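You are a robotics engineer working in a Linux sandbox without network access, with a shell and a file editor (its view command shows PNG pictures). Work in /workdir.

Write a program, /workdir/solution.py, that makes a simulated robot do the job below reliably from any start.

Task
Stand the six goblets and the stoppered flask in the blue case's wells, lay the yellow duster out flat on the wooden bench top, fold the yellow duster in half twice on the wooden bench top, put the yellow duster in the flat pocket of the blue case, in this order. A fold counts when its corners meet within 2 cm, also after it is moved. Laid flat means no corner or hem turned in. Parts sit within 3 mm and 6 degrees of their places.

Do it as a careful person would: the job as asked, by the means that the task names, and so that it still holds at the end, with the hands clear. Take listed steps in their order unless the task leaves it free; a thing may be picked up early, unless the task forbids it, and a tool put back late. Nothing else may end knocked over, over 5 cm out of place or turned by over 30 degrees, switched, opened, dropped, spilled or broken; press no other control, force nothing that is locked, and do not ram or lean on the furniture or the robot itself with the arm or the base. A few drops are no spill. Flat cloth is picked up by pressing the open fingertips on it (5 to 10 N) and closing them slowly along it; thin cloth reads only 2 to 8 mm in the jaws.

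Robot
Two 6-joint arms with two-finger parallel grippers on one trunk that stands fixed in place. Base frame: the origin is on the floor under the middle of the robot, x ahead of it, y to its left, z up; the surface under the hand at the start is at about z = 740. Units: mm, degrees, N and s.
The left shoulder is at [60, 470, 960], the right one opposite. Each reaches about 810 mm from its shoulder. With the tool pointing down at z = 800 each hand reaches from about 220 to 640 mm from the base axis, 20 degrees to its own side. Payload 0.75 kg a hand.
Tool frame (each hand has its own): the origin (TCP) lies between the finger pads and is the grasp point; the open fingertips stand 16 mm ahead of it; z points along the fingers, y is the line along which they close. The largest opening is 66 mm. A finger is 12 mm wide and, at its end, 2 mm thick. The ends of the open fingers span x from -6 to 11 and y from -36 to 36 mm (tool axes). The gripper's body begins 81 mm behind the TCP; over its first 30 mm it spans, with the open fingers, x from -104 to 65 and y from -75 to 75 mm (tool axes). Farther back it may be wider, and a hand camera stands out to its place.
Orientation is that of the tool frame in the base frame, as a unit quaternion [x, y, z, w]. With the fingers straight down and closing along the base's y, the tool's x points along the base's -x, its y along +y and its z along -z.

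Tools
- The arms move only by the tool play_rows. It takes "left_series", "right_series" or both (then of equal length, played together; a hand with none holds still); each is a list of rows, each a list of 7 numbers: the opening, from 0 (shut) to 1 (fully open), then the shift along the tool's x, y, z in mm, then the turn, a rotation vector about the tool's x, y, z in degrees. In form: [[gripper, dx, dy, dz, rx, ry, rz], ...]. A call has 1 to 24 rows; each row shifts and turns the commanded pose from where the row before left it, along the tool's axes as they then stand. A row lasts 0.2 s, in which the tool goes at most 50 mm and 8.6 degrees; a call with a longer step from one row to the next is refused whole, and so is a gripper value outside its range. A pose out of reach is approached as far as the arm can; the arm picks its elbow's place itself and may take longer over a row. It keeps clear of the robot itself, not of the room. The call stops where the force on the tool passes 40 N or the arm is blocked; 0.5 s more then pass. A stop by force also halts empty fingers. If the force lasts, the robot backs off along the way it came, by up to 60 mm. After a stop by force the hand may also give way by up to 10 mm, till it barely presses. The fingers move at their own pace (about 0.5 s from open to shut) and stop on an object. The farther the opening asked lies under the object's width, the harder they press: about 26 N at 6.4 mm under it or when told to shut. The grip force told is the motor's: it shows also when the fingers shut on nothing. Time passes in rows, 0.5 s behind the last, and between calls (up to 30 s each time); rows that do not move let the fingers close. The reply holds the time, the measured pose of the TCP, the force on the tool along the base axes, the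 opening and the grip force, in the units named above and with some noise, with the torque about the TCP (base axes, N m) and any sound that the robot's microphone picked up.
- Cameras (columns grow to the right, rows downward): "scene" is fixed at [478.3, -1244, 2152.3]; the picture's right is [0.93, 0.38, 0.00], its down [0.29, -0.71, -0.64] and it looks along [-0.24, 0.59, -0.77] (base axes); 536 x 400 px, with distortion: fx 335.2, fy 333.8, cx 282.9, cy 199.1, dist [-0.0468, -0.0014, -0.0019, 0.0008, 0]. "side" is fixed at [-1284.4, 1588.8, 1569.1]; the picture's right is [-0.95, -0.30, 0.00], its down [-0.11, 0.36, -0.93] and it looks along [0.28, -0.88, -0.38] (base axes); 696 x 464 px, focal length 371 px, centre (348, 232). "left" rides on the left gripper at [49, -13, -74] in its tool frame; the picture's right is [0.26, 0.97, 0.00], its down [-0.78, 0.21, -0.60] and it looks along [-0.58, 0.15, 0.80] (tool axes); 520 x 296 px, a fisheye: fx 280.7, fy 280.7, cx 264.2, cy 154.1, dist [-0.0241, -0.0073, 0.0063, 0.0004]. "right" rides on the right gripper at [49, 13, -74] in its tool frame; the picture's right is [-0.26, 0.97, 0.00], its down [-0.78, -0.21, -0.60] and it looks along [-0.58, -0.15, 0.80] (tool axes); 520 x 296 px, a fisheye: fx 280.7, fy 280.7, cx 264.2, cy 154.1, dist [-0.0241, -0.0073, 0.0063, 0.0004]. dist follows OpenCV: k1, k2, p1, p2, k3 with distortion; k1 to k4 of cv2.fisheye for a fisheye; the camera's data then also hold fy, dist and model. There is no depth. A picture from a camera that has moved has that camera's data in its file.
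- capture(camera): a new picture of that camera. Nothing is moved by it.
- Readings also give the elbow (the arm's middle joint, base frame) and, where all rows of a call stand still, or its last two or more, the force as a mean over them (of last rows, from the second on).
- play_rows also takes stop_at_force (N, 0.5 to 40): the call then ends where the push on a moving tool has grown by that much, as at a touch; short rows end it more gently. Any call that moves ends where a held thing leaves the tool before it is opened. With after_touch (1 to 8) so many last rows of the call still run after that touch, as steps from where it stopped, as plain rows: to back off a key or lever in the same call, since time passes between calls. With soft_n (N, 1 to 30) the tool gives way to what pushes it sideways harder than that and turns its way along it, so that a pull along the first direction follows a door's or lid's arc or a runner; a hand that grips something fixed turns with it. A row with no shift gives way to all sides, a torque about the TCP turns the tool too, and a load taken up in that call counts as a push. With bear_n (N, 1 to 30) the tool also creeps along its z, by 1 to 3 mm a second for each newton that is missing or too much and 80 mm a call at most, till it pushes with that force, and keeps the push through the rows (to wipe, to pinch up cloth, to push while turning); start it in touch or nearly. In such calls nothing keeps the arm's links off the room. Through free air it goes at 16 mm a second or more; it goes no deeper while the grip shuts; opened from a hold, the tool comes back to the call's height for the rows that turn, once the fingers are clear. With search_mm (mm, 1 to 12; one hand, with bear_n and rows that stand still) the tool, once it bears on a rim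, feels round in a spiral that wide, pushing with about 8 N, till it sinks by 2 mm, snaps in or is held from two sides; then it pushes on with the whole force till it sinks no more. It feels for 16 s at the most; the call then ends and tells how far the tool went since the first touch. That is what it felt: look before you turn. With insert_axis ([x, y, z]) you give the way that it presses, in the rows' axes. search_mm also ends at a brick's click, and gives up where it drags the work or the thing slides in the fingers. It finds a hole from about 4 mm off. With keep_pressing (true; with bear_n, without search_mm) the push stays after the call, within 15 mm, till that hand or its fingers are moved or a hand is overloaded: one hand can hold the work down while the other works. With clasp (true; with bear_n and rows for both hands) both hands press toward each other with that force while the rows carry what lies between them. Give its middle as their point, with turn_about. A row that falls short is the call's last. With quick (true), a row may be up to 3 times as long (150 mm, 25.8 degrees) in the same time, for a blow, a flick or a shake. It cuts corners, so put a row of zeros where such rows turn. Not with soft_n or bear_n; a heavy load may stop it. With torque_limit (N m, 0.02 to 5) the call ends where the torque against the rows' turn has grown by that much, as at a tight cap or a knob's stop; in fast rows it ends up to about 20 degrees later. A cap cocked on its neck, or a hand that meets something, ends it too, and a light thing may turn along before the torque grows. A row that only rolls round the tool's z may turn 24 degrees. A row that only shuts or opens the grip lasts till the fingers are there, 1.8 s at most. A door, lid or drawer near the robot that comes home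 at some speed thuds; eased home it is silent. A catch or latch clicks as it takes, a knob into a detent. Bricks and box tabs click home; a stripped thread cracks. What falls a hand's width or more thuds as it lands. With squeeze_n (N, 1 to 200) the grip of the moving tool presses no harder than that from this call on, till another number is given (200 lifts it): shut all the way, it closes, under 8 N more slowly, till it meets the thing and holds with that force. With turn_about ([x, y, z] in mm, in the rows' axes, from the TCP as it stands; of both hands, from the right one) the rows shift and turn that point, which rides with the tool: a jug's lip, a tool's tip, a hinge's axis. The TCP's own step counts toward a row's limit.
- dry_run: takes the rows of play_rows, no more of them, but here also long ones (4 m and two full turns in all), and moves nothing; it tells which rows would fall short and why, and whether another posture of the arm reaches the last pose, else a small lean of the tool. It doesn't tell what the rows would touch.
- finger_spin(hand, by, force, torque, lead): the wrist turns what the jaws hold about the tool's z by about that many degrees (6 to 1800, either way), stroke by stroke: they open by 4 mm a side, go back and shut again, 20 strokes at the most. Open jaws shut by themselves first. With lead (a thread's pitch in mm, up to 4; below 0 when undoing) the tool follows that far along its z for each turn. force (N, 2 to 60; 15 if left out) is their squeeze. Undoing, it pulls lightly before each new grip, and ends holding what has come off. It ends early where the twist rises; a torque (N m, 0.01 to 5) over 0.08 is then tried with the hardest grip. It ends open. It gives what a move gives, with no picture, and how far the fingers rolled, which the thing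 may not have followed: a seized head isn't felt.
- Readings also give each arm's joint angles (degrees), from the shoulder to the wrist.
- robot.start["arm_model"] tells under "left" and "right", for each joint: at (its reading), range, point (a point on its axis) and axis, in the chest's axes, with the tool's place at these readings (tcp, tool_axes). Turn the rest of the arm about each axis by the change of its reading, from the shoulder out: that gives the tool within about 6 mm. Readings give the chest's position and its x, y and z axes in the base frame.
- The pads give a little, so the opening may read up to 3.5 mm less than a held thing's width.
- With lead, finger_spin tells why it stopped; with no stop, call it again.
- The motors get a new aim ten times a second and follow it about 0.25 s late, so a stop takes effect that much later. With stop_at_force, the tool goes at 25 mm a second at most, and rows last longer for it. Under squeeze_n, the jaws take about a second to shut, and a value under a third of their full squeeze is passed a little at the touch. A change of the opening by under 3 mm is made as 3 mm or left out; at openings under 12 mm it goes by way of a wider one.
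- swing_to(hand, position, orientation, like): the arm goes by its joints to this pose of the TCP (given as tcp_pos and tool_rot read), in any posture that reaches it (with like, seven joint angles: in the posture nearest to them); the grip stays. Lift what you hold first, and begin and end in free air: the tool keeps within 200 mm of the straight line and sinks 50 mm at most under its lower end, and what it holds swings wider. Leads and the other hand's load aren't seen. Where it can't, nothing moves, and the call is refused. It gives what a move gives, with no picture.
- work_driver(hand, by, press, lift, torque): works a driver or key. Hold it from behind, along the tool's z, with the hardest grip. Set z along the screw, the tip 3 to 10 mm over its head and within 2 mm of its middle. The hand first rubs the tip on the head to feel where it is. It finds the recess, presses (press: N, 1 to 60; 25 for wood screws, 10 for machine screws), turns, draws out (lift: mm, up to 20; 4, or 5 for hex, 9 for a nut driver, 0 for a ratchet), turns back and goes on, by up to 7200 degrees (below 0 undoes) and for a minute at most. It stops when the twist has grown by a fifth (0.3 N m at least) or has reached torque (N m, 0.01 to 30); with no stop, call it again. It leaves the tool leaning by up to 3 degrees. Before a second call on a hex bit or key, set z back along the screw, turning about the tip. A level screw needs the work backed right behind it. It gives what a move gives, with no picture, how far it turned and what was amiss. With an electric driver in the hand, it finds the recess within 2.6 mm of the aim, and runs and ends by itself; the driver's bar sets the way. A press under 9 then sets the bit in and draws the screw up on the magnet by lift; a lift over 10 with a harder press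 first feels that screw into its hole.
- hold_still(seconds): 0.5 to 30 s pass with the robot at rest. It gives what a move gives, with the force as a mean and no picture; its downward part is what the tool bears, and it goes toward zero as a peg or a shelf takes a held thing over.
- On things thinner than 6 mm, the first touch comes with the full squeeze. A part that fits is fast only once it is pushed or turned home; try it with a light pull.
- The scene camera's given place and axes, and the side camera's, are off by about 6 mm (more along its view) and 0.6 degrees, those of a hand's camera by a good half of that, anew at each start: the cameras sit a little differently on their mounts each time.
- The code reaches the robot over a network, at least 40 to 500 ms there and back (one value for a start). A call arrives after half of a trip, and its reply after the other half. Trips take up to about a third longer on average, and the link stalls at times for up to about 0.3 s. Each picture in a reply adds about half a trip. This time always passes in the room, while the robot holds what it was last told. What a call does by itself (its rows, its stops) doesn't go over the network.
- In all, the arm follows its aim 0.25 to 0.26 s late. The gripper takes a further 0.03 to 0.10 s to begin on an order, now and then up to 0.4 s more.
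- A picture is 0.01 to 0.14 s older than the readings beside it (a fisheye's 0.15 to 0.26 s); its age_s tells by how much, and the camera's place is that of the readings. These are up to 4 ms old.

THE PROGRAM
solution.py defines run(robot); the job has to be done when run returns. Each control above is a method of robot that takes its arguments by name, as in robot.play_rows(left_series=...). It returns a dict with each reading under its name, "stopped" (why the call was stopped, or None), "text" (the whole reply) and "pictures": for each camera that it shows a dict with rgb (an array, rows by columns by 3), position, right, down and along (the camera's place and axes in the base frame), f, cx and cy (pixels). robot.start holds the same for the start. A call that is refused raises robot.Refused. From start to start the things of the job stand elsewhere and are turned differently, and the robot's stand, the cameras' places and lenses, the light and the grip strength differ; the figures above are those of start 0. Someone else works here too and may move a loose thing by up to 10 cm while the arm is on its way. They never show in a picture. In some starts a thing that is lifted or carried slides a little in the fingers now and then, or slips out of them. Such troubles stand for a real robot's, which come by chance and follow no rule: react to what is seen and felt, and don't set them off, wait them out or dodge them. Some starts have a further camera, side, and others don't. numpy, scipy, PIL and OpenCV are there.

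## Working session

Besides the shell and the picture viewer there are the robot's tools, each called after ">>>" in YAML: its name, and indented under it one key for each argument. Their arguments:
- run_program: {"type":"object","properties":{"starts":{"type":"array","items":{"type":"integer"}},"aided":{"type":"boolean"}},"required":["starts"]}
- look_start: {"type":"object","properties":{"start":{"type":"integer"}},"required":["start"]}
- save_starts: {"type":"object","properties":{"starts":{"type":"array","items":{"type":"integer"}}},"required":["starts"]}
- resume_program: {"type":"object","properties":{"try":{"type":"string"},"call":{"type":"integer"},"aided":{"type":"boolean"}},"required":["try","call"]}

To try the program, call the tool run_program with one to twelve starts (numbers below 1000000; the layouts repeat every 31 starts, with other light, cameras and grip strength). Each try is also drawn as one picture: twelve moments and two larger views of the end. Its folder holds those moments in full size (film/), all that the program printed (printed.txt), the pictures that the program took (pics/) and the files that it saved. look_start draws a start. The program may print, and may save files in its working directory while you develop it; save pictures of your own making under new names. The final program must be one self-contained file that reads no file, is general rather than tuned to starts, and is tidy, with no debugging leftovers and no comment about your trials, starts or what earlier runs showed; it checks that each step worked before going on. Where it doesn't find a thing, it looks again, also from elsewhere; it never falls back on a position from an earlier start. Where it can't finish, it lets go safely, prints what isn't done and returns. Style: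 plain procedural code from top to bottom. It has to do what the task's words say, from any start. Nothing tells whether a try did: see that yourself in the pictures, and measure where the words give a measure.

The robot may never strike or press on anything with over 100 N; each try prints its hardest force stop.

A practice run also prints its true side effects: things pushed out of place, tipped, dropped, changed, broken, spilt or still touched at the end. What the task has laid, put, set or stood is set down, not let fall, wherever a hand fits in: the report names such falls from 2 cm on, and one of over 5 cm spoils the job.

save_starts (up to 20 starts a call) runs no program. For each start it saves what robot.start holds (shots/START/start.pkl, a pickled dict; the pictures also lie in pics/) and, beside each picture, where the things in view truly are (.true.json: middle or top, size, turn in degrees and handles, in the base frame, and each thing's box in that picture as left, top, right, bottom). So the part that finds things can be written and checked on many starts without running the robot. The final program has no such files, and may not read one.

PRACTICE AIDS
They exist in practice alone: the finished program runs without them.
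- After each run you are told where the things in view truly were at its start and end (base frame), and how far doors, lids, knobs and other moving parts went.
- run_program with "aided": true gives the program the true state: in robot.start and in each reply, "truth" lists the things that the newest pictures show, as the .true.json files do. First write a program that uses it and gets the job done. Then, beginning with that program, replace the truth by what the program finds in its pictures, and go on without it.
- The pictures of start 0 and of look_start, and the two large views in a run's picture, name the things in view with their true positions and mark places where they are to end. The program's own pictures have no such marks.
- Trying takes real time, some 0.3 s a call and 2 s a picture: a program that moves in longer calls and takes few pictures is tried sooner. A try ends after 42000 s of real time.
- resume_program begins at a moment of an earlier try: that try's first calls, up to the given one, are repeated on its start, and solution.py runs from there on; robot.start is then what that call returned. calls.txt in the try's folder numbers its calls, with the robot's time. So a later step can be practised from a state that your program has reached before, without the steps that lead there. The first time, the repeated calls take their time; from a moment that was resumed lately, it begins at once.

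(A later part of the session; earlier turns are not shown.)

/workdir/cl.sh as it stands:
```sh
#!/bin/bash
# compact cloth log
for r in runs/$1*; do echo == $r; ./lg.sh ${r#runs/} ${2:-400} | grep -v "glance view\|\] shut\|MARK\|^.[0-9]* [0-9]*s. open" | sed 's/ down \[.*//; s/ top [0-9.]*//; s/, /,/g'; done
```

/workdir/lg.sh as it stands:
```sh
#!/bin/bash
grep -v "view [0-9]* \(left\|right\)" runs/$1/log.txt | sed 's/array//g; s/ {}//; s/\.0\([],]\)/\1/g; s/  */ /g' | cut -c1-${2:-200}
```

```bash
cd /workdir && cat src/f_flat.py src/d_cloth_see.py
```

```text
# ---------------------------------------------------------------- laying the duster out

# Where the hanging duster's lowest corner is to be for each hand to take it, and how high the other hand can hold it.
CORNER_PLACE = {"left": np.array([380.0, 70.0, 1000.0]), "right": np.array([380.0, 80.0, 1110.0])}
HIGHEST = {"left": 1440.0, "right": 1370.0}
DIAGONAL_SPAN = 340.0            # between the hands, at least, when they hold opposite corners
INSET = 58.0                     # of a pinch from the hems: nearer to a corner, its crease would curl that corner

# How far the hands are ahead of the lower hem, and how high, while hanging cloth comes to lie on the bench.
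LAYING = np.array([(0, 258), (37, 226), (86, 188), (158, 122), (218, 58), (242, 30), (290, 22)])


def take_heap(shape, attempt):
    """Pinch the cloth well inside the place that stands out farthest."""
    way = shape["outline"][np.argmax(np.linalg.norm(shape["outline"] - shape["middle"], axis=1))] - shape["middle"]
    best = shape["middle"] + max(length(way) - 80, 0) * unit(way)
    spots = map_points(np.argwhere(shape["patch"])[::53])
    costs = [length(spot - best) + 4 * max(26 - depth_in(shape, spot), 0) for spot in spots]
    for spot, twist in product(spots[np.argsort(costs)], (0, 45, 90)):
        T = pinch_pose("left", spot, nearest_yaw("left", spot, heading(way) + twist + 45 * attempt))
        if T is not None and spot[0] > BENCH_EDGE + 22:
            if not pinch("left", T):
                raise Mishap("a pinch missed")
            return
    raise GiveUp("the duster lies out of reach")


def swing_paths(hand, T, q):
    """Paths that bring this hand from T, under the other one, to its side with the cloth between them; or None."""
    other, apart = OTHER[hand], tip_of(OTHER[hand]) - carry(T, FINGERTIP)
    span, y = length(apart) - 20, board_side() + 30
    lower = wheel(T, held_at(hand, (320, y) if hand == "right" else (350, y + span), 400, -90 * SIDE[hand]))
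    yaws = (-50, np.interp(span, (200, 300), (0, -90))) if other == "left" else (60, 90)
    upper = []
    for P, k in zip(lower, np.linspace(0, 1, len(lower) + 1)[1:]):
        tip = carry(P, FINGERTIP) + span * unit((1 - k) * unit(apart) + k * SIDE[other] * np.array([0.1, 1, 0]))
        upper.append(held_at(other, tip[:2], min(tip[2], HIGHEST[other]) - BENCH, np.interp(k, (0, 1), yaws)))
    paths = {hand: joint_path(hand, lower, q), other: None if any(P is None for P in upper) else joint_path(other, upper)}
    return None if None in paths.values() else paths


def clamp_plan(hand, tip, hems):
    """How to come at a hanging corner from below with a finger on each face: the way there, and the swing after it."""
    normal, hold, plans = unit(np.cross(*hems)), tip + 28 * unit(unit(hems[0] + hems[1]) + 0.7 * UP), []
    for aside, tilt in product((40, 50, 60), range(150, 99, -10)):
        yaw = bearing(hand, tip) - SIDE[hand] * aside
        x, y, z = aimed(yaw, tilt).T @ normal
        for roll in {wrapped(2 * heading((y, -x))) / 2 + flip for flip in (0, 180, -180)}:
            if abs(roll) < 125:
                plans.append((40 * abs(z) - tilt / 2 + abs(roll) / 4 + abs(aside - 50) / 5, tool_at(hold, yaw, tilt, roll)))
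    for _, T in sorted(plans, key=lambda plan: plan[0]):
        before = shifted(T, -100 * T[:3, 2])
        path = joint_path(hand, wheel(tool(hand), before) + line(before, T, 14))
        if path and min(q[4] for q in path) > 15 and clearance(hand, before, FULL) > 20:
            swing = swing_paths(hand, T, path[-1])
            if swing:
                dev_print("clamp", hand, stance(T).round(), "normal off", round(np.degrees(np.arcsin(abs(normal @ T[:3, 2])))))  #DEV
                return path, swing
    return None


def take_lowest(hand):
    """With the duster hanging from the other hand, clamp its lowest corner and bring the hands level. Returns their span."""
    other, place = OTHER[hand], CORNER_PLACE[hand]
    top = place + (1370 - place[2]) * UP
    lead({other: [raised(other, tool(other), max(BENCH + 380 - tip_of(other)[2], 0))]}, speed=28)
    for attempt in range(5):
        top[2] = min(top[2], HIGHEST[other])
        lead({other: [held_at(other, top[:2], top[2] - BENCH, -50 * SIDE[other] + 30 * (attempt % 2))]}, speed=25, rest=8)
        corner = lowest_corner(hand, tip_of(other), place[2])
        plan = corner and clamp_plan(hand, *corner)
        if not plan:
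            top += np.clip(place - corner[0], -60, 60) if corner else (0, 0, 70 * (-1) ** (attempt + 1))
            continue
        if not follow({hand: plan[0]}, rest=2) and clamp(hand):
            span = length(tip_of(other) - tip_of(hand))
            dev_print("clamped", ARM[hand]["width"], "span", round(span), "corners in tool", sorted(carry(inverse(tool(hand)), dev_now()).round().tolist(), key=length)[:2])  #DEV
            if follow(plan[1]) or not all(map(holds_cloth, ARM)):
                raise Mishap("the hands could not be brought level")
            return span
        set_grip(hand, FULL)
        follow({hand: plan[0][::-1]})
    raise Mishap("the hanging duster's lowest corner was missed")


def trailing_corner(shape):
    """The right angle that fits the draped duster's near end: its tip, and the heading of its hem toward the right hand."""
    points = shape["outline"][~shape["doubtful"] & (shape["outline"][:, 0] > BENCH_EDGE + 6)]
    points, fits = points[np.linalg.norm(points - points[np.argmin(points @ toward(-15)[:2])], axis=1) < 110], []
    for angle in range(-93, -20, 3):
        local = points @ turn(2, angle)[:2, :2]
        fits.append(((local - local.min(0)).min(1).mean(), angle, turn(2, angle)[:2, :2] @ local.min(0)))
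    _, angle, tip = min(fits, key=lambda fit: fit[0])
    dev_print("apex", tip.round(), angle, "slack", round(min(f[0] for f in fits), 1)); dev_report("")  #DEV
    return tip, angle


def take_third_corner(span):
    """The duster hangs doubled between opposite corners: draw it onto the bench over the near edge, and move the left
    hand to the upper of the two corners that trail. Tells whether it holds there."""
    y = board_side() + 45
    stations = [(200, 300, 225, 300), (200, 150, 225, 150), (300, 135, 330, 125), (400, 60, 490, 45)]
    lead({"right": [held_at("right", (x, y), height, 85) for x, height, _, _ in stations],
          "left": [held_at("left", (far, y + np.sqrt((span - 12) ** 2 - (far - x) ** 2)), height, -90) for x, _, far, height in stations]}, speed=22)
    dev_now("draped")  #DEV
    let_go(["left"], rise=110)
    for inset in (INSET, INSET + 12):
        shape = shape_from(glance(box_round((BENCH_EDGE + 80, y + 200), 170), twist=45))
        dev_shape(shape, None, "glance")  #DEV
        if shape is None or shape["doubtful"].mean() > 0.9:
            return False
        tip, angle = trailing_corner(shape)
        spot = tip + turn(2, angle)[:2, :2] @ (inset, inset)
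        T = pinch_pose("left", spot, angle)
        if T is None or depth_in(shape, spot) < 40 or spot[0] < BENCH_EDGE + 25 or hands_apart("left", T) < 20:
            return False
        if pinch("left", T):
            return True
        let_go(["left"], rise=110)
    return False


def held_line(span, x, height, aside=0.0):
    y = board_side() + np.interp(x, (300, 550), (55, 42)) + aside
    return {"right": held_at("right", (x, y), height, 88, 34 if span < 225 else 10),
            "left": held_at("left", (x, y + span), height, -90)}


def sweep(stations, span, speed=20.0):
    """Lead the held hem through stations (x, height, and perhaps a shift to the left) in one smooth move."""
    lines = [held_line(span, *station) for station in stations]
    lead({hand: [poses[hand] for poses in lines] for hand in ARM}, speed)


def hang():
    """Lift the duster clear of the bench with both hands and draw it taut; returns the span."""
    span = length(tip_of("left") - tip_of("right")) - 15
    sweep([(340, 200), (340, 330)], span)
    return stretch()


def lay_flat():
    """Hang the duster by the two held corners and draw it down flat toward the robot."""
    span = length(tip_of("left") - tip_of("right"))
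    start = next(x for x in range(540, 400, -4) if all(held_line(span, x, h)["right"] is not None for h in (300, 258)))
    sweep([(start, 300)], span)
    play({hand: still_rows(hand, 4) for hand in ARM})
    sweep([(max(start - ahead, 225), height) for ahead, height in LAYING], span)
    let_go(list(ARM))


def spread(shape, attempt):
    """Hand over hand, get hold of two opposite corners, then of two neighbouring ones, and lay the duster out by them."""
    take_heap(shape, attempt)
    holder = "left"
    for _ in range(8):
        span = take_lowest(OTHER[holder])
        if span > DIAGONAL_SPAN:
            dev_mark("diagonal")  #DEV
            holder = "left"
            if take_third_corner(span) and 0.58 * DUSTER < hang() < 0.9 * DUSTER:
                dev_now("hung")  #DEV
                lay_flat()
                return park("right")
        let_go([holder], rise=40)
        park(holder)
        holder = OTHER[holder]
    raise Mishap("no two neighbouring corners were found")


def sides_of(frame):
    return np.linalg.norm(np.roll(frame, -1, 0) - frame, axis=1)


def dents_of(shape, frame):
    """How far the outline stays short of each corner of its frame."""
    return np.array([np.linalg.norm(shape["outline"] - corner, axis=1).min() for corner in frame])


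def lies_flat(shape, slack=0.0):
    """Whether the outline is a full square, with no corner or hem missing."""
    frame = frame_of(shape)
    hollow = max(cv2.pointPolygonTest(frame.astype(np.float32), tuple(point), True) for point in shape["outline"][::4])
    dev_print("flat?", round(shape["area"]), "sides", sides_of(frame).round(), "dents", dents_of(shape, frame).round(1), "hollow", round(hollow, 1), "doubt", shape["doubtful"].sum())  #DEV
    return (shape["area"] > 0.955 * DUSTER ** 2 - 150 * slack and sides_of(frame).min() > DUSTER - 11 - slack / 2
            and max(dents_of(shape, frame).max(), hollow) < 7.5 + slack)


def full_square(shape):
    """The square of the duster's size that holds its outline and touches most of it: its middle and its axes."""
    points, fits = shape["outline"][::3], []
    for angle in range(90):
        axes = turn(2, angle)[:2, :2]
        local = points @ axes
        for middle in product(*zip(local.min(0) + DUSTER / 2, local.max(0) - DUSTER / 2)):
            inside = DUSTER / 2 - np.abs(local - middle).max(1)
            fits.append((np.exp(-(inside / 3) ** 2).sum() - np.sum(inside < -8), axes @ middle, axes))
    return max(fits, key=lambda fit: fit[0])[1:]


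def ironing_stroke(shape, count):
    """The drag that unrolls the largest part of the duster that is tucked under."""
    middle, axes = full_square(shape)
    rim = box_round((0, 0), DUSTER) @ axes.T
    lack = np.array([max(-depth_in(shape, middle + point), 0) for point in rim])
    worst = rim[lack.argmax()] if lack.max() > 7 else axes @ turn(2, 90 * count)[:2, :2] @ (100, 100)
    weights = (lack ** 2 + 1) * (np.linalg.norm(rim - worst, axis=1) < 190)
    dev_print("lack", round(lack.max()), "at", worst.round())  #DEV
    return -np.clip(2.2 * lack.max() + 25, 58, 165) * unit(weights @ rim)


def iron(shape):
    """Draw the duster along the bench, away from whatever is tucked under, till it lies flat or gets no better."""
    areas = []
    while shape is not None and shape["area"] > 0.62 * DUSTER ** 2 and not lies_flat(shape):
        areas.append(shape["area"])
        if len(areas) > 11 or len(areas) > 4 and areas[-1] < areas[-5] + 400:
            break
        stroke = ironing_stroke(shape, len(areas))
        low = (BENCH_EDGE - 10, board_side() + 15) - shape["outline"].min(0)
        high = (680, board_side() + 570) - shape["outline"].max(0)
        shift = np.clip(stroke, low, high)
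        if shift @ unit(stroke) < min(0.7 * length(stroke), 70):
            shift = np.clip(-stroke, low, high)
        slide(shape, shift, 0)
        shape = survey(box_round(shape["middle"] + shift, 320))
        dev_report("ironed")  #DEV
    return shape


def find_duster():
    """Map the duster wherever it lies on the bench."""
    for offset in ((30, 0), (220, 50), (30, 250), (30, -280)):
        shape = survey(box_round(free_middle() + offset, 380))
        if shape is not None:
            return shape
    raise GiveUp("the duster was not found on the bench")


# ---------------------------------------------------------------- seeing the duster

MAP_ORIGIN = np.array([130.0, -260.0])
MAP_SHAPE = (690, 1060)


def yellowness(view):
    """Over 1 where a pixel shows the duster, about 0 on the bench."""
    r, g, b = np.moveaxis(cv2.GaussianBlur(view["image"], (0, 0), 0.7) + 6, -1, 0)
    hue = np.log(g / b) - 0.9 * np.log(r / g)
    wood = (np.abs(hue - 0.08) < 0.17) & (r > 1.1 * g) & (g > 1.1 * b) & (g > 60) & (r < 255)
    base, redness = (np.median(hue[wood]), np.median((r / g)[wood])) if wood.sum() > 500 else (0.06, 1.22)
    unclipped = np.where(r > 255, np.maximum(r, np.minimum(g, 240) * redness), r)
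    score = (np.log(g / b) - 0.9 * np.log(unclipped / g) - base) / 0.2
    score = np.maximum(score, np.where(b < 0.96 * g, (g - 238) / 15, 0))
    return np.where((r > 0.95 * g) & (g > 35), np.minimum(score, 2), 0).astype(np.float32)


def map_points(cells):
    return np.asarray(cells, float) + MAP_ORIGIN


def bench_map(view, z=BENCH + 1, slant=1.5):
    """The picture's yellowness on a 1 mm map of the level z; nan where it does not show."""
    x, y = MAP_ORIGIN
    grid = level_grid(x, x + MAP_SHAPE[0], y, y + MAP_SHAPE[1], z, 1.0)
    pixels = project(view, grid)
    score = np.where(ARM[view["hand"]]["fingers"], np.nan, yellowness(view)).astype(np.float32)
    flat = sample(score, pixels, np.nan)
    eye = view["T"][:3, 3]
    flat[np.hypot(grid[..., 0] - eye[0], grid[..., 1] - eye[1]) > slant * (eye[2] - z)] = np.nan
    return flat


def largest_patch(mask):
    """The largest joined part of a mask, with its holes filled."""
    contours, _ = cv2.findContours(mask.astype(np.uint8), cv2.RETR_EXTERNAL, cv2.CHAIN_APPROX_NONE)
    patch = np.zeros(mask.shape, np.uint8)
    if contours:
        cv2.drawContours(patch, [max(contours, key=cv2.contourArea)], -1, 1, -1)
    return patch > 0


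def outline_of(patch):
    """Points 1 mm apart round a patch of the map, anticlockwise."""
    contour = max(cv2.findContours(patch.astype(np.uint8), cv2.RETR_EXTERNAL, cv2.CHAIN_APPROX_NONE)[0], key=len)
    points = gaussian_filter1d(map_points(contour[:, 0, ::-1]), 1.0, axis=0, mode="wrap")
    if np.sum(points[:, 0] * np.roll(points[:, 1], -1) - points[:, 1] * np.roll(points[:, 0], -1)) < 0:
        points = points[::-1]
    points = np.vstack([points, points[:1]])
    run = np.r_[0, np.cumsum(np.linalg.norm(np.diff(points, axis=0), axis=1))]
    return np.stack([np.interp(np.arange(0, run[-1], 1.0), run, column) for column in points.T], 1)


def cross2(a, b):
    return a[..., 0] * b[..., 1] - a[..., 1] * b[..., 0]


def fit_line(points):
    """A point on the line through points, and its direction."""
    return points.mean(0), np.linalg.svd(points - points.mean(0), full_matrices=False)[2][0]


def shape_from(flat):
    """The duster as a map shows it, or None."""
    patch = largest_patch(cv2.morphologyEx((np.nan_to_num(flat) > 1).astype(np.uint8), cv2.MORPH_OPEN, disk(1)))
    if patch.sum() < 1500:
        return None
    outline = outline_of(patch)
    cells = np.rint(outline - MAP_ORIGIN).astype(int)
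    doubtful = grown(np.isnan(flat) & ~patch, 3)[cells[:, 0], cells[:, 1]]
    return dict(patch=patch, outline=outline, doubtful=doubtful, area=float(patch.sum()),
                middle=map_points(np.argwhere(patch).mean(0)))


def depth_in(shape, spot):
    """How far inside the duster's outline a spot lies."""
    return cv2.pointPolygonTest(shape["outline"].astype(np.float32), (float(spot[0]), float(spot[1])), True)


def frame_of(shape):
    """The four-sided figure that fits the duster's outline: its corners, anticlockwise from the near right."""
    points = shape["outline"][~shape["doubtful"] & (shape["outline"][:, 0] > BENCH_EDGE + 6)]
    corners = cv2.boxPoints(cv2.minAreaRect(shape["outline"].astype(np.float32))).astype(float)
    corners = corners[np.argsort([(heading(c - corners.mean(0)) + 180) % 360 for c in corners])]
    for reach in (22, 10, 5):
        lines = []
        for a, b in zip(corners, np.roll(corners, -1, 0)):
            along = (points - a) @ (b - a) / length(b - a) ** 2
            near = points[(along > 0.1) & (along < 0.9) & (np.abs(cross2(unit(b - a), points - a)) < reach)]
            lines.append(fit_line(near) if len(near) > 0.3 * length(b - a) else (a, unit(b - a)))
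        corners = np.array([p + u * cross2(q - p, v) / cross2(u, v) for (p, u), (q, v) in zip(lines[-1:] + lines, lines)])
    return corners


def box_round(spot, size):
    """Points along the sides of a square."""
    steps = np.linspace(-size / 2, size / 2, 7)
    return np.array([(x, y) for x in steps for y in steps if size / 2 in (abs(x), abs(y))]) + np.asarray(spot)[:2]


def overhead(points, twist):
    """The pose from which the left camera shows most of these places of the bench, as much from above as it can."""
    arm, points = ARM["left"], np.c_[points, np.full(len(points), BENCH)]
    free = cv2.distanceTransform(np.pad(~arm["fingers"], 1).astype(np.uint8), cv2.DIST_L2, 3)[1:-1, 1:-1]
    middle, plans = (points.min(0) + points.max(0)) / 2, []
    for distance, slant, lean, swing in product(range(280, 581, 60), (24, 34, 44), (0, 10, 20, 30), range(-twist, twist + 1, 45)):
        R = aimed(bearing("left", middle), lean) @ turn(2, swing) @ turn(1, slant)
        sight = R @ turn(2, -15) @ turn(1, -slant) @ UP
        T = pose(middle - distance * sight - R @ arm["mount"][:3, 3], R)
        shown = np.minimum(sample(free, project(arm["lens"], points, T @ arm["mount"])), 8).mean() / 8
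        plans.append((distance / 60 + lean / 6 + abs(swing) / 90 - 100 * shown, T))
    for _, T in sorted(plans, key=lambda plan: plan[0]):
        if (reachable("left", T) and length((T[:3, 3] - shoulder("left"))[:2]) > 215
                and clearance("left", T, FULL) > 30 and hands_apart("left", T) > 60):
            return T
    raise GiveUp("the left camera cannot be brought over the duster")


def glance(points, twist=135):
    """A map from one picture of these places."""
    go("left", overhead(points, twist), grip=FULL, rest=2)
    return bench_map(snap("left"))


def survey(points):
    """Map the duster, which is expected within these places; look again wherever its outline is hidden."""
    flat, shape = np.full(MAP_SHAPE, np.nan, np.float32), None
    for _ in range(4):
        flat = np.where(np.isnan(flat), glance(points), flat)
        shape = shape_from(flat)
        if shape is None or shape["doubtful"].sum() < 6:
            break
        hidden = shape["outline"][shape["doubtful"]]
        points = box_round(hidden[np.argsort(np.linalg.norm(hidden - hidden[0], axis=1))[len(hidden) // 3]], 220)
    dev_shape(shape, flat)  #DEV
    return shape


def low_points(view, top):
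    """Where the outline of the duster hanging from `top` points down: the camera's place, the ray there, and one along either side."""
    fingers = ARM[view["hand"]]["fingers"]
    axis = project(view, top - np.arange(60, 420, 20)[:, None] * UP)
    near = cv2.polylines(np.zeros(fingers.shape, np.uint8), [axis.astype(np.int32)], False, 1, 290) > 0
    cloth = largest_patch((yellowness(view) > 0.9) & near & ~fingers)
    if cloth.sum() < 300:
        return []
    pixels = max(cv2.findContours(cloth.astype(np.uint8), cv2.RETR_EXTERNAL, cv2.CHAIN_APPROX_NONE)[0], key=len)[:, 0]
    hidden = grown(np.pad(fingers | ~near, 1, constant_values=True), 4)[pixels[:, 1] + 1, pixels[:, 0] + 1]
    sights = rays(view, gaussian_filter1d(pixels.astype(float), 1.0, axis=0, mode="wrap"))
    inward = unit(np.roll(sights, 10, 0) - sights) + unit(np.roll(sights, -10, 0) - sights)
    pointed = inward[:, 2] * np.linalg.norm(inward, axis=1)
    lows = np.flatnonzero((pointed == maximum_filter1d(pointed, 25, mode="wrap")) & (pointed > 0.25) & ~hidden)
    return [np.array([view["T"][:3, 3], *sights[np.array([k, k - 26, k + 26]) % len(sights)]])
            for k in lows[np.argsort(sights[lows, 2])][:4]]


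def meeting_point(lows):
    squares = [np.eye(3) - np.outer(low[1], low[1]) for low in lows]
    return np.linalg.solve(sum(squares), sum(square @ low[0] for square, low in zip(squares, lows)))


def hems_at(lows):
    """The directions of the two hems that meet in a corner, from its outline in several pictures."""
    fits = []
    for swaps in product((0, 1), repeat=len(lows) - 1):
        hems, misfit = [], 0
        for side in (0, 1):
            edges = [(low[1], low[2 + (side ^ swap)]) for low, swap in zip(lows, (0, *swaps))]
            _, sizes, axes = np.linalg.svd([unit(np.cross(*edge)) for edge in edges])
            hems.append(axes[2] * np.sign(axes[2] @ sum(b - a for a, b in edges)))
            misfit += sizes[2]
        fits.append((misfit + 0.15 * abs(hems[0] @ hems[1]), hems))
    return min(fits, key=lambda fit: fit[0])[1]


def lowest_corner(hand, top, height):
    """Look from five sides at the duster hanging from `top`: its lowest corner and the hems there, or None."""
    aim, seen, corners = np.r_[top[:2], height + 30], [], []
    for swing in (30, 10, -10, -30, -50):
        poses = [viewing_pose(hand, aim - lower * UP, bearing(hand, top) + SIDE[hand] * swing, tilt, 280)
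                 for lower in (0, 30, 60, 120) for tilt in sorted(range(24, 79, 3), key=lambda t: abs(t - 54))]
        go(hand, next(T for T in poses if reachable(hand, T)), grip=FULL, rest=3)
        seen.append(low_points(snap(hand), top))
        if seen[-1]:
            eye, ray = seen[-1][0][:2]
            aim[2] = np.clip(eye[2] + ray[2] * length((top - eye)[:2]), height - 70, height + 70) + 30
    for i, j in combinations(range(5), 2):
        for pair in product(seen[i], seen[j]) if j - i > 1 else ():
            spot = meeting_point(pair)
            misses = [[length(np.cross(spot - low[0], low[1])) for low in lows] for lows in seen]
            agreeing = [lows[int(np.argmin(miss))] for lows, miss in zip(seen, misses) if min(miss, default=9) < 3.5]
            if len(agreeing) > 2 and length((spot - top)[:2]) < 140:
                corners.append((meeting_point(agreeing), agreeing))
    if not corners:
        return None
    tip, agreeing = min(corners, key=lambda corner: corner[0][2] - 6 * len(corner[1]))
    hems = hems_at(agreeing); c = dev_now(); k = None if c is None else np.linalg.norm(c - tip, axis=1).argmin()  #DEV
    dev_print("lowest", hand, tip.round(), "views", len(agreeing), "hang", round(top[2] - tip[2]), "angle", round(np.degrees(np.arccos(hems[0] @ hems[1]))), "" if c is None else ("c%d" % k, "err", (tip - c[k]).round(), "others", (np.sort(c[:, 2]) - tip[2]).round()))  #DEV
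    return tip, hems_at(agreeing)
```

```bash
cd /workdir && cat src/e_cloth.py src/z_dev.py
```

```text
# ---------------------------------------------------------------- handling the duster

DUSTER = 278.0                   # length of its sides
PINCH_OPENING = 36.0


def tip_of(hand):
    return carry(tool(hand), FINGERTIP)


def yaw_of(hand):
    return heading(tool(hand)[:2, 1]) - 90


def nearest_yaw(hand, spot, pleat):
    """Of the two yaws that make a pleat along `pleat`, the one that twists the wrist less."""
    ahead = bearing(hand, spot)
    return ahead + wrapped(2 * (pleat - ahead)) / 2


def tool_at(tip, yaw, tilt, roll=0.0):
    R = aimed(yaw, tilt) @ turn(2, roll)
    return pose(np.asarray(tip) - R @ FINGERTIP, R)


def stance(T):
    """A pose as the fingertips' place, its yaw, its tilt and its roll."""
    tilt = np.degrees(np.arccos(np.clip(-T[2, 2], -1, 1)))
    yaw = heading(T[:, 2]) if tilt > 20 else heading(T[:, 1]) - 90
    return np.r_[carry(T, FINGERTIP), wrapped(yaw), tilt, heading(aimed(yaw, tilt).T @ T[:3, 0])]


def wheel(A, B):
    """Poses from A to B with the fingertips going straight, while yaw, tilt and roll each change evenly."""
    return [tool_at(s[:3], *s[3:]) for s in np.linspace(stance(A), stance(B), 25)[1:]]


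def tips_at(hand, spot, height, yaw, tilt=0.0):
    """The pose with the fingertips `height` over a spot of the bench, tilted as far as the reach needs."""
    for t in np.arange(tilt, 91, 2.0):
        T = tool_at((spot[0], spot[1], BENCH + height), yaw, t)
        if reachable(hand, T) and reachable(hand, shifted(T, 8 * toward(bearing(hand, spot)))):
            return T
    return None


def leaning(hand, spot, height, yaw):
    """As tips_at, but leaning away from the shoulder whatever the yaw."""
    ahead = bearing(hand, spot)
    for lean in np.arange(0, 91, 2.0):
        T = tool_at((spot[0], spot[1], BENCH + height), ahead, lean, ahead - yaw)
        if reachable(hand, T) and reachable(hand, shifted(T, 8 * toward(ahead))):
            return T
    return None


def held_at(hand, spot, height, yaw, tilt=34.0):
    """The pose for holding cloth over a spot: at `height`, or as much higher as the case needs.

    The right hand is tilted by at least `tilt`, which keeps its bracket from the left hand."""
    ahead = bearing(hand, spot)
    if hand == "right":
        slack = np.interp(length(np.asarray(spot) - shoulder(hand)[:2]), (660, 750), (28, 3)) * np.interp(height, (420, 600), (1, 0))
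        yaw = np.clip(yaw, ahead - slack, ahead + slack)
    for more in range(0, 150, 5):
        T = tips_at(hand, spot, height + more, yaw, tilt) if hand == "right" else leaning(hand, spot, height + more, yaw)
        if T is not None and clearance(hand, T, 0) > 9:
            return T
    return None


def board_side():
    """How far to the left the board reaches."""
    return float(carry(WORLD["board"], [[-165, 107, 0], [165, 107, 0]])[:, 1].max())


def holds_cloth(hand):
    return ARM[hand]["grip"] == 0 and ARM[hand]["width"] > 0.7


def lead(tracks, speed=20.0, **options):
    """Lead the hands through their lists of poses in one smooth move, and check that they keep their hold."""
    paths, poses = {hand: [] for hand in tracks}, {hand: tool(hand) for hand in tracks}
    holders = [hand for hand in ARM if holds_cloth(hand)]
    for goals in zip(*tracks.values()):
        goals = dict(zip(tracks, goals))
        if any(T is None or true_joints(hand, T, USUAL) is None for hand, T in goals.items()):
            raise Mishap("the duster is out of reach")
        n = max(len(line(poses[hand], T, speed)) for hand, T in goals.items())
        for hand, T in goals.items():
            q = paths[hand][-1] if paths[hand] else ARM[hand]["q"]
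            paths[hand] += (joint_path(hand, line(poses[hand], T, n=n), q)
                            or list(np.linspace(q, true_joints(hand, T, q), n + 1)[1:]))
        poses = goals
    why = follow(paths, **options)
    if holders and (why or not all(map(holds_cloth, holders))):
        raise Mishap(why or "the duster slipped out")


def pinch_pose(hand, spot, yaw, floor=BENCH):
    """The pose for a pinch, if the arm reaches it and keeps clear there."""
    T = tips_at(hand, spot, floor - BENCH + 4, yaw)
    if T is None or T[2, 2] > -0.7 or clearance(hand, shifted(T, (-4 if floor == BENCH else 4) * UP), PINCH_OPENING) < 7:
        return None
    return T


def pinch(hand, T):
    """Press the fingertips on the cloth, close them along it and lift a little. Tells whether they hold it."""
    far = length(tool(hand)[:2, 3] - T[:2, 3]) > 60
    if (far and go(hand, raised(hand, T, np.clip(tool(hand)[2, 3] - T[2, 3], 60, 170)), grip=PINCH_OPENING)
            or go(hand, raised(hand, T, 40), grip=PINCH_OPENING) or move(hand, T, speed=14)):
        raise Mishap("the way to the duster is not free")
    press = dict(bear_n=6, insert_axis=(T[:3, :3].T @ -UP).tolist())
    play({hand: still_rows(hand, 6)}, **press)
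    dev_print("pinch", hand, carry(T, FINGERTIP).round(), "yaw", round(yaw_of(hand)), "tilt", round(np.degrees(np.arccos(-T[2, 2]))), "down", gap(tool(hand), T).round(1), ARM[hand]["force"])  #DEV
    for _ in range(3):
        widths = np.r_[np.arange(ARM[hand]["width"] - 4, 0, -4), 0, 0, 0]
        if not play({hand: [[w / FULL, 0.05 * (-1) ** k, 0, 0, 0, 0, 0] for k, w in enumerate(widths)]}, **press):
            break
    ARM[hand]["grip"] = 0.0
    move(hand, raised(hand, T, 14), speed=12)
    anchor(hand)
    dev_print(" width", ARM[hand]["width"])  #DEV
    return holds_cloth(hand)


def let_go(hands, rise=70.0):
    for hand in hands:
        ARM[hand]["grip"] = 30.0
    play({hand: still_rows(hand, 2) for hand in hands})
    lead({hand: [raised(hand, tool(hand), rise)] for hand in hands}, speed=18)


def drag(spot, shift, swivel=0.0, opening=56.0, across=False, floor=BENCH):
    """Press the left fingertips on the cloth and draw it along the bench, turning it by `swivel`."""
    yaw = nearest_yaw("left", spot, (90 if across else heading(shift)) - swivel / 2)
    T, end = pinch_pose("left", spot, yaw, floor), pinch_pose("left", spot + shift, yaw + swivel, floor)
    if T is None or end is None:
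        return False
    go("left", raised("left", T, 45), grip=opening)
    move("left", T, speed=14)
    press = dict(bear_n=3, insert_axis=(T[:3, :3].T @ -UP).tolist())
    trace("left", [T] * 5 + line(T, end, n=int(min(max(length(shift) / 10, abs(swivel) / 4) + 1, 17))), rest=1, **press)
    dev_print("drag", np.round(spot), np.round(shift), round(swivel), "miss", gap(tool("left"), end).round(1), ARM["left"]["force"])  #DEV
    miss = gap(end, tool("left")) * (1, 1, 0, 0, 0, 1)
    if length(miss[:2]) > 5:
        trace("left", line(tool("left"), nudged(tool("left"), 0.7 * miss), n=3), rest=1, **press)
        dev_print(" then", gap(tool("left"), end).round(1), ARM["left"]["force"])  #DEV
    move("left", raised("left", tool("left"), 45), speed=16)
    anchor("left")
    return True


def slide(shape, shift, swivel):
    """Shift and turn the flat duster, pulling it where it follows by itself."""
    middle, way = shape["middle"], unit(shift)
    aside = np.clip(107 ** 2 * np.radians(swivel) / max(length(shift), 1), -85, 85) * np.array([way[1], -way[0]])
    for ahead, share in product((135, 110, 85, 65, 45, 25, 0), (1, 0.6, 0.2)):
        arm = ahead * way + share * aside
        moved = shift + turn(2, swivel)[:2, :2] @ arm - arm
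        if (depth_in(shape, middle + arm) > 36 and min(0, moved[0]) + (middle + arm)[0] > BENCH_EDGE + 25
                and drag(middle + arm, moved, swivel)):
            return


def stretch():
    """Draw the left hand outward till the cloth between the hands is taut; returns the span."""
    for _ in range(3):
        before = tip_of("left")
        outward = unit((before - tip_of("right")) * [1, 1, 0])
        play({"left": still_rows("left", 16)}, bear_n=2, insert_axis=(tool("left")[:3, :3].T @ outward).tolist())
        dev_print("stretch", (tip_of("left") - before).round(1), "span", round(length(tip_of("left") - tip_of("right"))), [(ARM[h]["width"], ARM[h]["force"]) for h in ARM])  #DEV
        if length(tip_of("left") - before) < 25:
            break
    span = length(tip_of("left") - tip_of("right"))
    lead({"left": [shifted(tool("left"), -12 * outward)]})
    anchor("left")
    return span


def clamp(hand):
    ARM[hand]["grip"] = 0.0
    play({hand: [[width / FULL, 0, 0, 0, 0, 0, 0] for width in (54, 42, 30, 18, 6, 0, 0)]})
    return holds_cloth(hand)


def free_middle():
    """The middle of the free part of the bench."""
    return np.array([420.0, board_side() + 225])


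def point_down(hand):
    """Bring a hand, however its wrist is turned, to its own side of the free bench with the fingers slanting down."""
    spot = (320, board_side() + 30) if hand == "right" else (350, board_side() + 330)
    goal = held_at(hand, spot, 400, -90 * SIDE[hand])
    for _ in range(3):
        anchor(hand)
        if not follow({hand: joint_path(hand, wheel(tool(hand), goal)) or joint_line(hand, true_joints(hand, goal, USUAL))}):
            return


def withdraw(hand):
    """Open a hand wherever it is, and take it up and aside."""
    set_grip(hand, 40 if tip_of(hand)[2] < RIM + 30 else FULL)
    if tool(hand)[2, 2] > 0:
        point_down(hand)
    elif tip_of(hand)[2] < 950:
        go(hand, raised(hand, tool(hand), 960 - tip_of(hand)[2]))
    park(hand)


def put_duster_down():
    """Whichever hand holds the duster lowers it onto the bench; both hands go clear."""
    holder = next((hand for hand in ARM if holds_cloth(hand)), "left")
    withdraw(OTHER[holder])
    x, y, z = tip_of(holder)
    if holds_cloth(holder) and (z > BENCH + 45 or y < board_side() or x < BENCH_EDGE + 30):
        if z < BENCH + 330:
            go(holder, raised(holder, tool(holder), BENCH + 330 - z))
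        point_down(holder)
        stations = ((360, 250, 360), (420, 240, 200), (520, 220, 40)) if holder == "left" else ((290, 100, 360), (320, 90, 180), (370, 60, 50))
        for x, y, height in stations:
            go(holder, held_at(holder, (x, board_side() + y), height, -75 * SIDE[holder]))
    withdraw(holder)


# ---------------------------------------------------------------- development harness
import pickle, time, traceback
DEV = dict(views=[], calls=[], lines=[], n=0)
RESUME = None
np.set_printoptions(linewidth=200, suppress=True, precision=1)


class Spy:
    def __init__(self, robot):
        self._r, self.start, self.Refused = robot, robot.start, robot.Refused
        DEV["truth"] = robot.start.get("truth"); DEV["clock"] = robot.start.get("clock")

    def __getattr__(self, name):
        def call(**k):
            r = getattr(self._r, name)(**k)
            DEV["n"] += 1
            DEV["truth"] = r.get("truth")
            for t in dev_truth("blue presentation case"): WORLD.setdefault("true_case", np.r_[t["centre"][:2], 0])
            DEV["clock"] = r.get("clock", DEV.get("clock"))
            DEV["calls"].append((DEV["n"], name, {a: b for a, b in k.items() if "series" not in a}, r["text"], r.get("truth")))
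            return r
        return call


def dev_print(*a):
    DEV["lines"].append("[%d %.0fs] " % (DEV["n"], DEV.get("clock") or 0) + " ".join(str(x) for x in a))


def dev_view(view):
    view["id"] = len(DEV["views"]); view["call"] = DEV["n"]; view["truth"] = DEV.get("truth")
    view["tools"] = {h: tool(h) for h in ARM}; view["mount"] = mount(view["hand"]); view["case"] = WORLD.get("case")
    DEV["views"].append(view)


def dev_truth(name):
    return [t for t in DEV.get("truth") or [] if t["name"] == name]


def dev_map():
    """truth frame -> program frame"""
    return WORLD["board"] @ pose(-WORLD["true_case"])


def dev_cloth():
    t = dev_truth("yellow duster")
    if not t:
        dev_scene(); t = dev_truth("yellow duster")
    if not t:
        return None
    return carry(dev_map(), t[0]["own_corners"])


def dev_report(tag):
    t = dev_truth("yellow duster")
    if t:
        c = dev_cloth()
        dev_print(tag, "open", t[0]["lies_open"], "top", t[0]["top_z"], "corners", c.round().tolist(),
                  "sides", [round(length(c[i] - c[(i + 1) % 4])) for i in range(4)] + [round(length(c[i] - c[i + 2])) for i in range(2)], {k: v for k, v in t[0].items() if k not in ("name", "centre", "corners", "top_z", "own_corners", "lies_open", "box")})


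def dev_now(tag=None):
    dev_scene()
    if tag: dev_report(tag)
    return dev_cloth()


def dev_mark(name):
    take_readings(WORLD["robot"].play_rows(left_series=still_rows("left", 1)))
    dev_print("MARK", name, "call", DEV["n"])
    pickle.dump((DEV["n"], ARM, {k: v for k, v in WORLD.items() if k not in ("robot", "views")}), open("mark_%s.pkl" % name, "wb"))


def dev_resume(robot):
    if not RESUME:
        return False
    import base64
    marks = [pickle.loads(base64.b64decode(m)) for m in RESUME]
    def off(m):
        if "left_tcp_pos" not in robot.start: return 0
        return sum(length(chain(h, m[1][h]["q"])[0][:3, 3] - robot.start[h + "_tcp_pos"]) for h in ARM)
    DEV["n"], arm, world = min(marks, key=off)
    for h in ARM: ARM[h].update(arm[h])
    WORLD.update(world); WORLD["robot"] = robot; WORLD.setdefault("board", WORLD["case"]); WORLD.setdefault("misses", []); WORLD.setdefault("seated", []); WORLD.setdefault("in vain", [])
    if "left_tcp_pos" in robot.start: take_readings(robot.start)
    if "lens" not in ARM["left"]: v = snap("left"); ARM["left"]["lens"] = {k: v[k] for k in ("f", "fy", "cx", "cy", "dist")}; DEV["views"].clear()
    return True


def dev_scene():
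    WORLD["robot"].capture(camera="scene")


def dev_save():
    for v in DEV["views"]:
        for k in [k for k, x in v.items() if k != "rgb" and isinstance(x, np.ndarray) and x.size > 20000]:
            del v[k]
    pickle.dump(dict(views=DEV["views"], calls=DEV["calls"], arm=ARM, world={k: v for k, v in WORLD.items() if k != "robot"},
                     extra=DEV.get("extra"), shown=DEV.get("shown")), open("log.pkl", "wb"))
    open("log.txt", "w").write("\n".join(DEV["lines"]) + "\n")


def run(robot):
    t = time.time()
    try:
        main(Spy(robot))
    except Exception:
        dev_print(" | ".join(l.strip() for l in traceback.format_exc().splitlines() if "File" in l or ":" in l[:25])[-330:]); print(traceback.format_exc()[-80:])
    dev_print("real time", round(time.time() - t))
    dev_save()


def dev_draw(shape, flat, views, truth=None, centre=None):
    c = np.rint(centre if centre is not None else (shape["middle"] if shape else np.array([450, 250])))
    G = level_grid(c[0] - 200, c[0] + 200, c[1] - 200, c[1] + 200, BENCH + 1, 1.0)[::-1, ::-1]
    im = np.zeros((400, 400, 3), np.float32); done = np.zeros((400, 400), bool)
    for v in views:
        v.setdefault("image", v["rgb"].astype(np.float32))
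        px = project(v, G); ok = sample((~ARM[v["hand"]]["fingers"]).astype(np.float32), px) > 0.99
        im[ok & ~done] = sample(v["image"], px)[ok & ~done]; done |= ok
    im = im.astype(np.uint8).copy()
    P = lambda p: (int(round(c[1] + 199 - p[1])), int(round(c[0] + 199 - p[0])))
    if shape:
        for p, d in zip(shape["outline"][::3], shape["doubtful"][::3]): cv2.circle(im, P(p), 0, (255, 0, 0) if d else (0, 0, 255), -1)
    if truth is not None:
        for i, p in enumerate(truth):
            cv2.circle(im, P(p), 4, (0, 160, 0) if p[2] < 745 else (255, 0, 0), 1); cv2.putText(im, str(i), (P(p)[0] + 4, P(p)[1] - 4), 0, 0.4, (0, 110, 0), 1)
    return im


def dev_shape(shape, flat, tag="map", centre=None):
    views = [v for v in DEV["views"][DEV.get("mapped", 0):] if not v.get("board") and v["width"] > 60 and v["T"][2, 3] > 950][-5:] if tag == "map" else DEV["views"][-1:]
    DEV["mapped"] = len(DEV["views"])
    t = dev_truth("yellow duster")
    v = DEV["views"][-1]; v["tag"] = tag; v["group"] = [w["id"] for w in views]
    DEV.setdefault("shown", {})[v["id"]] = dev_draw(shape, flat, views, dev_cloth() if t and "true_case" in WORLD else None, centre)
    dev_print(tag, "view", v["id"], "n", len(views), "area", shape and shape["area"], "open", t and t[0]["lies_open"])


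def dev_press(T, aim):
    arm = ARM["right"]
    dev_print("press", gap(tool("right"), T).round(1), "F", arm["force"], arm["width"])


def dev_folded(tag, shape, frame=None):
    if shape is None: return dev_print(tag, "no shape")
    frame = frame_of(shape) if frame is None else frame
    c = dev_cloth(); t = dev_truth("yellow duster")[0] if c is not None else None
    text = ""
    if c is not None:
        d = {(i, j): length(c[i] - c[j]) for i in range(4) for j in range(i)}
        text = "open %.2f corners %s" % (t["lies_open"], c.round().astype(int).tolist())
        text += " APART %s" % sorted(round(v) for v in d.values() if v < 100)
    dev_print(tag, "area", round(shape["area"]), "sides", sides_of(frame).round().astype(int).tolist(), "dents", dents_of(shape, frame).round().astype(int).tolist(), text)


def dev_budget():
    DEV["mishaps"] = DEV.get("mishaps", 0) + 1
    if DEV["mishaps"] > DEV.get("budget", 99): raise GiveUp("dev budget")
```

```bash
cd /workdir && ./cl.sh 060_start13 | cut -c1-200 | grep -v "clamp right\|clamp left" | head -70
```

```text
== runs/060_start13
[30 42s] map view 11 n 1 area 19270.0 open 0.25
[30 42s] flat? 19270 sides [160. 134. 109. 197.] dents [16.3 3.4 25.3 14.7] hollow 17.3 doubt 0
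[30 42s] SPREAD
[34 51s] pinch left [530. 275. 744.] yaw 4 tilt 0
[37 57s] width 2.3
[50 78s] lowest right [ 385. 70. 1274.] views 3 hang 99 angle 85 ('c0','err',([6.,5.,5.]),'others',([-5.,37.,48.,99.]))
[54 90s] clamped 1.7 span 80 corners in tool [[19,0,-6],[-42,20,18]]
[71 118s] lowest left [ 370. 40. 1037.] views 5 hang 333 angle 93 ('c2','err',([-0.,1.,2.]),'others',([ -2.,118.,127.,323.]))
[75 130s] clamped 1.7 span 304 corners in tool [[36,-1,2],[-70,1,65]]
[103 177s] lowest right [ 378. 62. 1293.] views 3 hang 6 angle 130 ('c2','err',([ 27.,-31.,1.]),'others',([-329.,-238.,-181.,-1.]))
[121 214s] lowest right [ 372. 72. 1294.] views 4 hang 3 angle 92 ('c2','err',([ 10.,-32.,7.]),'others',([-333.,-238.,-180.,-7.]))
[125 226s] clamped 23.2 span 20 corners in tool [[30,-5,2],[113,-84,-131]]
[126 231s] stopped: out of reach
[126 231s] MISHAP the hands could not be brought level
[127 231s] mishap open 0.1 corners [[296,27,808],[398,1,964],[290,33,1155],[337,28,887]] sides [188,222,272,89,347,102]
[140 261s] map view 37 n 5 area 21167.0 open 0.28
[140 261s] flat? 21167 sides [229. 65. 231. 141.] dents [24.6 2.2 16.2 4.8] hollow 26.4 doubt 0
[140 261s] SPREAD
[144 268s] pinch left [499. 247. 744.] yaw -114 tilt 0
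[147 274s] width 1.7
[160 295s] lowest right [ 353. 90. 1165.] views 3 hang 207 angle 92 ('c0','err',([-1.,-1.,3.]),'others',([ -3.,57.,102.,115.]))
[164 307s] clamped 1.7 span 174 corners in tool [[25,2,-18],[16,-63,20]]
[181 336s] lowest left [ 327. 100. 1050.] views 4 hang 321 angle 93 ('c2','err',([ 2.,-2.,1.]),'others',([ -1.,96.,123.,308.]))
[185 347s] clamped 1.7 span 295 corners in tool [[28,0,-5],[-38,45,82]]
[202 377s] lowest right [ 407. 68. 1048.] views 4 hang 326 angle 87 ('c0','err',([1.,0.,1.]),'others',([ -1.,105.,126.,315.]))
[206 389s] clamped 1.7 span 295 corners in tool [[25,-2,-11],[-77,26,38]]
[223 418s] lowest left [ 344. 113. 1049.] views 3 hang 320 angle 85 ('c2','err',([-3.,1.,-1.]),'others',([ 1.,97.,129.,305.]))
[227 429s] clamped 1.7 span 292 corners in tool [[26,2,-9],[-19,5,92]]
[244 460s] lowest right [ 418. 66. 1045.] views 5 hang 327 angle 89 ('c0','err',([-0.,-2.,3.]),'others',([ -3.,102.,126.,317.]))
[248 471s] clamped 1.7 span 303 corners in tool [[28,-6,1],[-74,51,13]]
[265 500s] lowest left [ 336. 97. 1050.] views 3 hang 320 angle 104 ('c2','err',([ 0.,-2.,1.]),'others',([ -1.,95.,127.,298.]))
[269 512s] clamped 1.7 span 290 corners in tool [[33,-4,2],[-33,24,72]]
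[286 542s] lowest right [ 375. 33. 1041.] views 4 hang 330 angle 92 ('c0','err',([0.,0.,2.]),'others',([ -2.,100.,128.,311.]))
[290 554s] clamped 1.2 span 306 corners in tool [[36,-5,21],[-73,35,41]]
[307 582s] lowest left [ 347. 130. 1061.] views 3 hang 309 angle 100 ('c2','err',([-3.,-1.,2.]),'others',([ -2.,78.,123.,278.]))
[311 595s] clamped 1.7 span 278 corners in tool [[25,2,-18],[-13,23,92]]
[315 607s] MISHAP no two neighbouring corners were found
[316 607s] mishap open 0.1 corners [[317,282,799],[322,355,910],[348,310,1176],[358,317,933]] sides [133,271,243,144,379,57]
[327 631s] map view 78 n 5 area 19117.0 open 0.26
[327 631s] flat? 19117 sides [204. 113. 261. 121.] dents [26.1 9.5 12.7 41.2] hollow 53.7 doubt 0
[327 631s] SPREAD
[331 638s] pinch left [483. 208. 744.] yaw -90 tilt 0
[334 644s] width 8.1
[347 664s] lowest right [ 316. 97. 1104.] views 5 hang 276 angle 86 ('c0','err',([ 1.,-1.,2.]),'others',([ -2.,94.,117.,291.]))
[351 676s] clamped 1.4 span 252 corners in tool [[31,-2,-10],[-11,-6,80]]
[368 703s] lowest left [ 401. 85. 1043.] views 5 hang 324 angle 113 ('c2','err',([ 0.,-1.,1.]),'others',([ -1.,125.,137.,300.]))
[372 716s] clamped 1.7 span 286 corners in tool [[25,4,-18],[-57,-27,82]]
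[389 747s] lowest right [ 364. 83. 1042.] views 4 hang 327 angle 89 ('c0','err',([-0.,-4.,3.]),'others',([ -3.,94.,144.,327.]))
[393 758s] clamped 1.7 span 294 corners in tool [[35,-0,-5],[-35,-27,61]]
[410 787s] lowest left [ 410. 156. 1061.] views 5 hang 310 angle 91 ('c2','err',([ 1.,-2.,1.]),'others',([ -1.,89.,122.,287.]))
[414 799s] clamped 1.4 span 291 corners in tool [[9,0,-16],[1,-50,102]]
[431 830s] lowest right [ 363. 74. 1041.] views 4 hang 329 angle 93 ('c0','err',([2.,0.,4.]),'others',([ -4.,98.,123.,336.]))
[435 841s] clamped 1.7 span 295 corners in tool [[29,-2,-14],[-21,16,73]]
[452 870s] lowest left [ 401. 68. 1050.] views 3 hang 318 angle 88 ('c2','err',([ 5.,-5.,2.]),'others',([ -2.,117.,124.,297.]))
[456 882s] clamped 1.4 span 278 corners in tool [[35,2,-11],[-73,17,46]]
[473 913s] lowest right [ 372. 86. 1049.] views 4 hang 319 angle 89 ('c0','err',([1.,0.,2.]),'others',([ -2.,102.,147.,311.]))
[477 925s] clamped 1.7 span 285 corners in tool [[35,4,-6],[-31,-45,59]]
[494 954s] lowest left [ 438. 140. 1056.] views 4 hang 311 angle 99 ('c2','err',([ 0.,-2.,0.]),'others',([ -0.,89.,126.,288.]))
[498 965s] clamped 1.7 span 289 corners in tool [[12,1,-15],[10,-57,98]]
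[502 977s] MISHAP no two neighbouring corners were found
[503 977s] mishap open 0.1 corners [[333,284,789],[290,320,910],[352,306,1172],[374,336,920]] sides [133,270,255,147,384,86]
[514 1001s] map view 119 n 5 area 19252.0 open 0.26
[514 1001s] flat? 19252 sides [143. 132. 190. 148.] dents [22.6 6.9 17.5 7.6] hollow 28.4 doubt 0
[514 1001s] SPREAD
[514 1001s] File "solution.py",line 2594,in run | File "solution.py",line 2660,in main | File "solution.py",line 1757,in see_to_duster | File "solution.py",line 2647,in dev_budget | <run_path>.GiveUp:
[514 1001s] real time 3289
```

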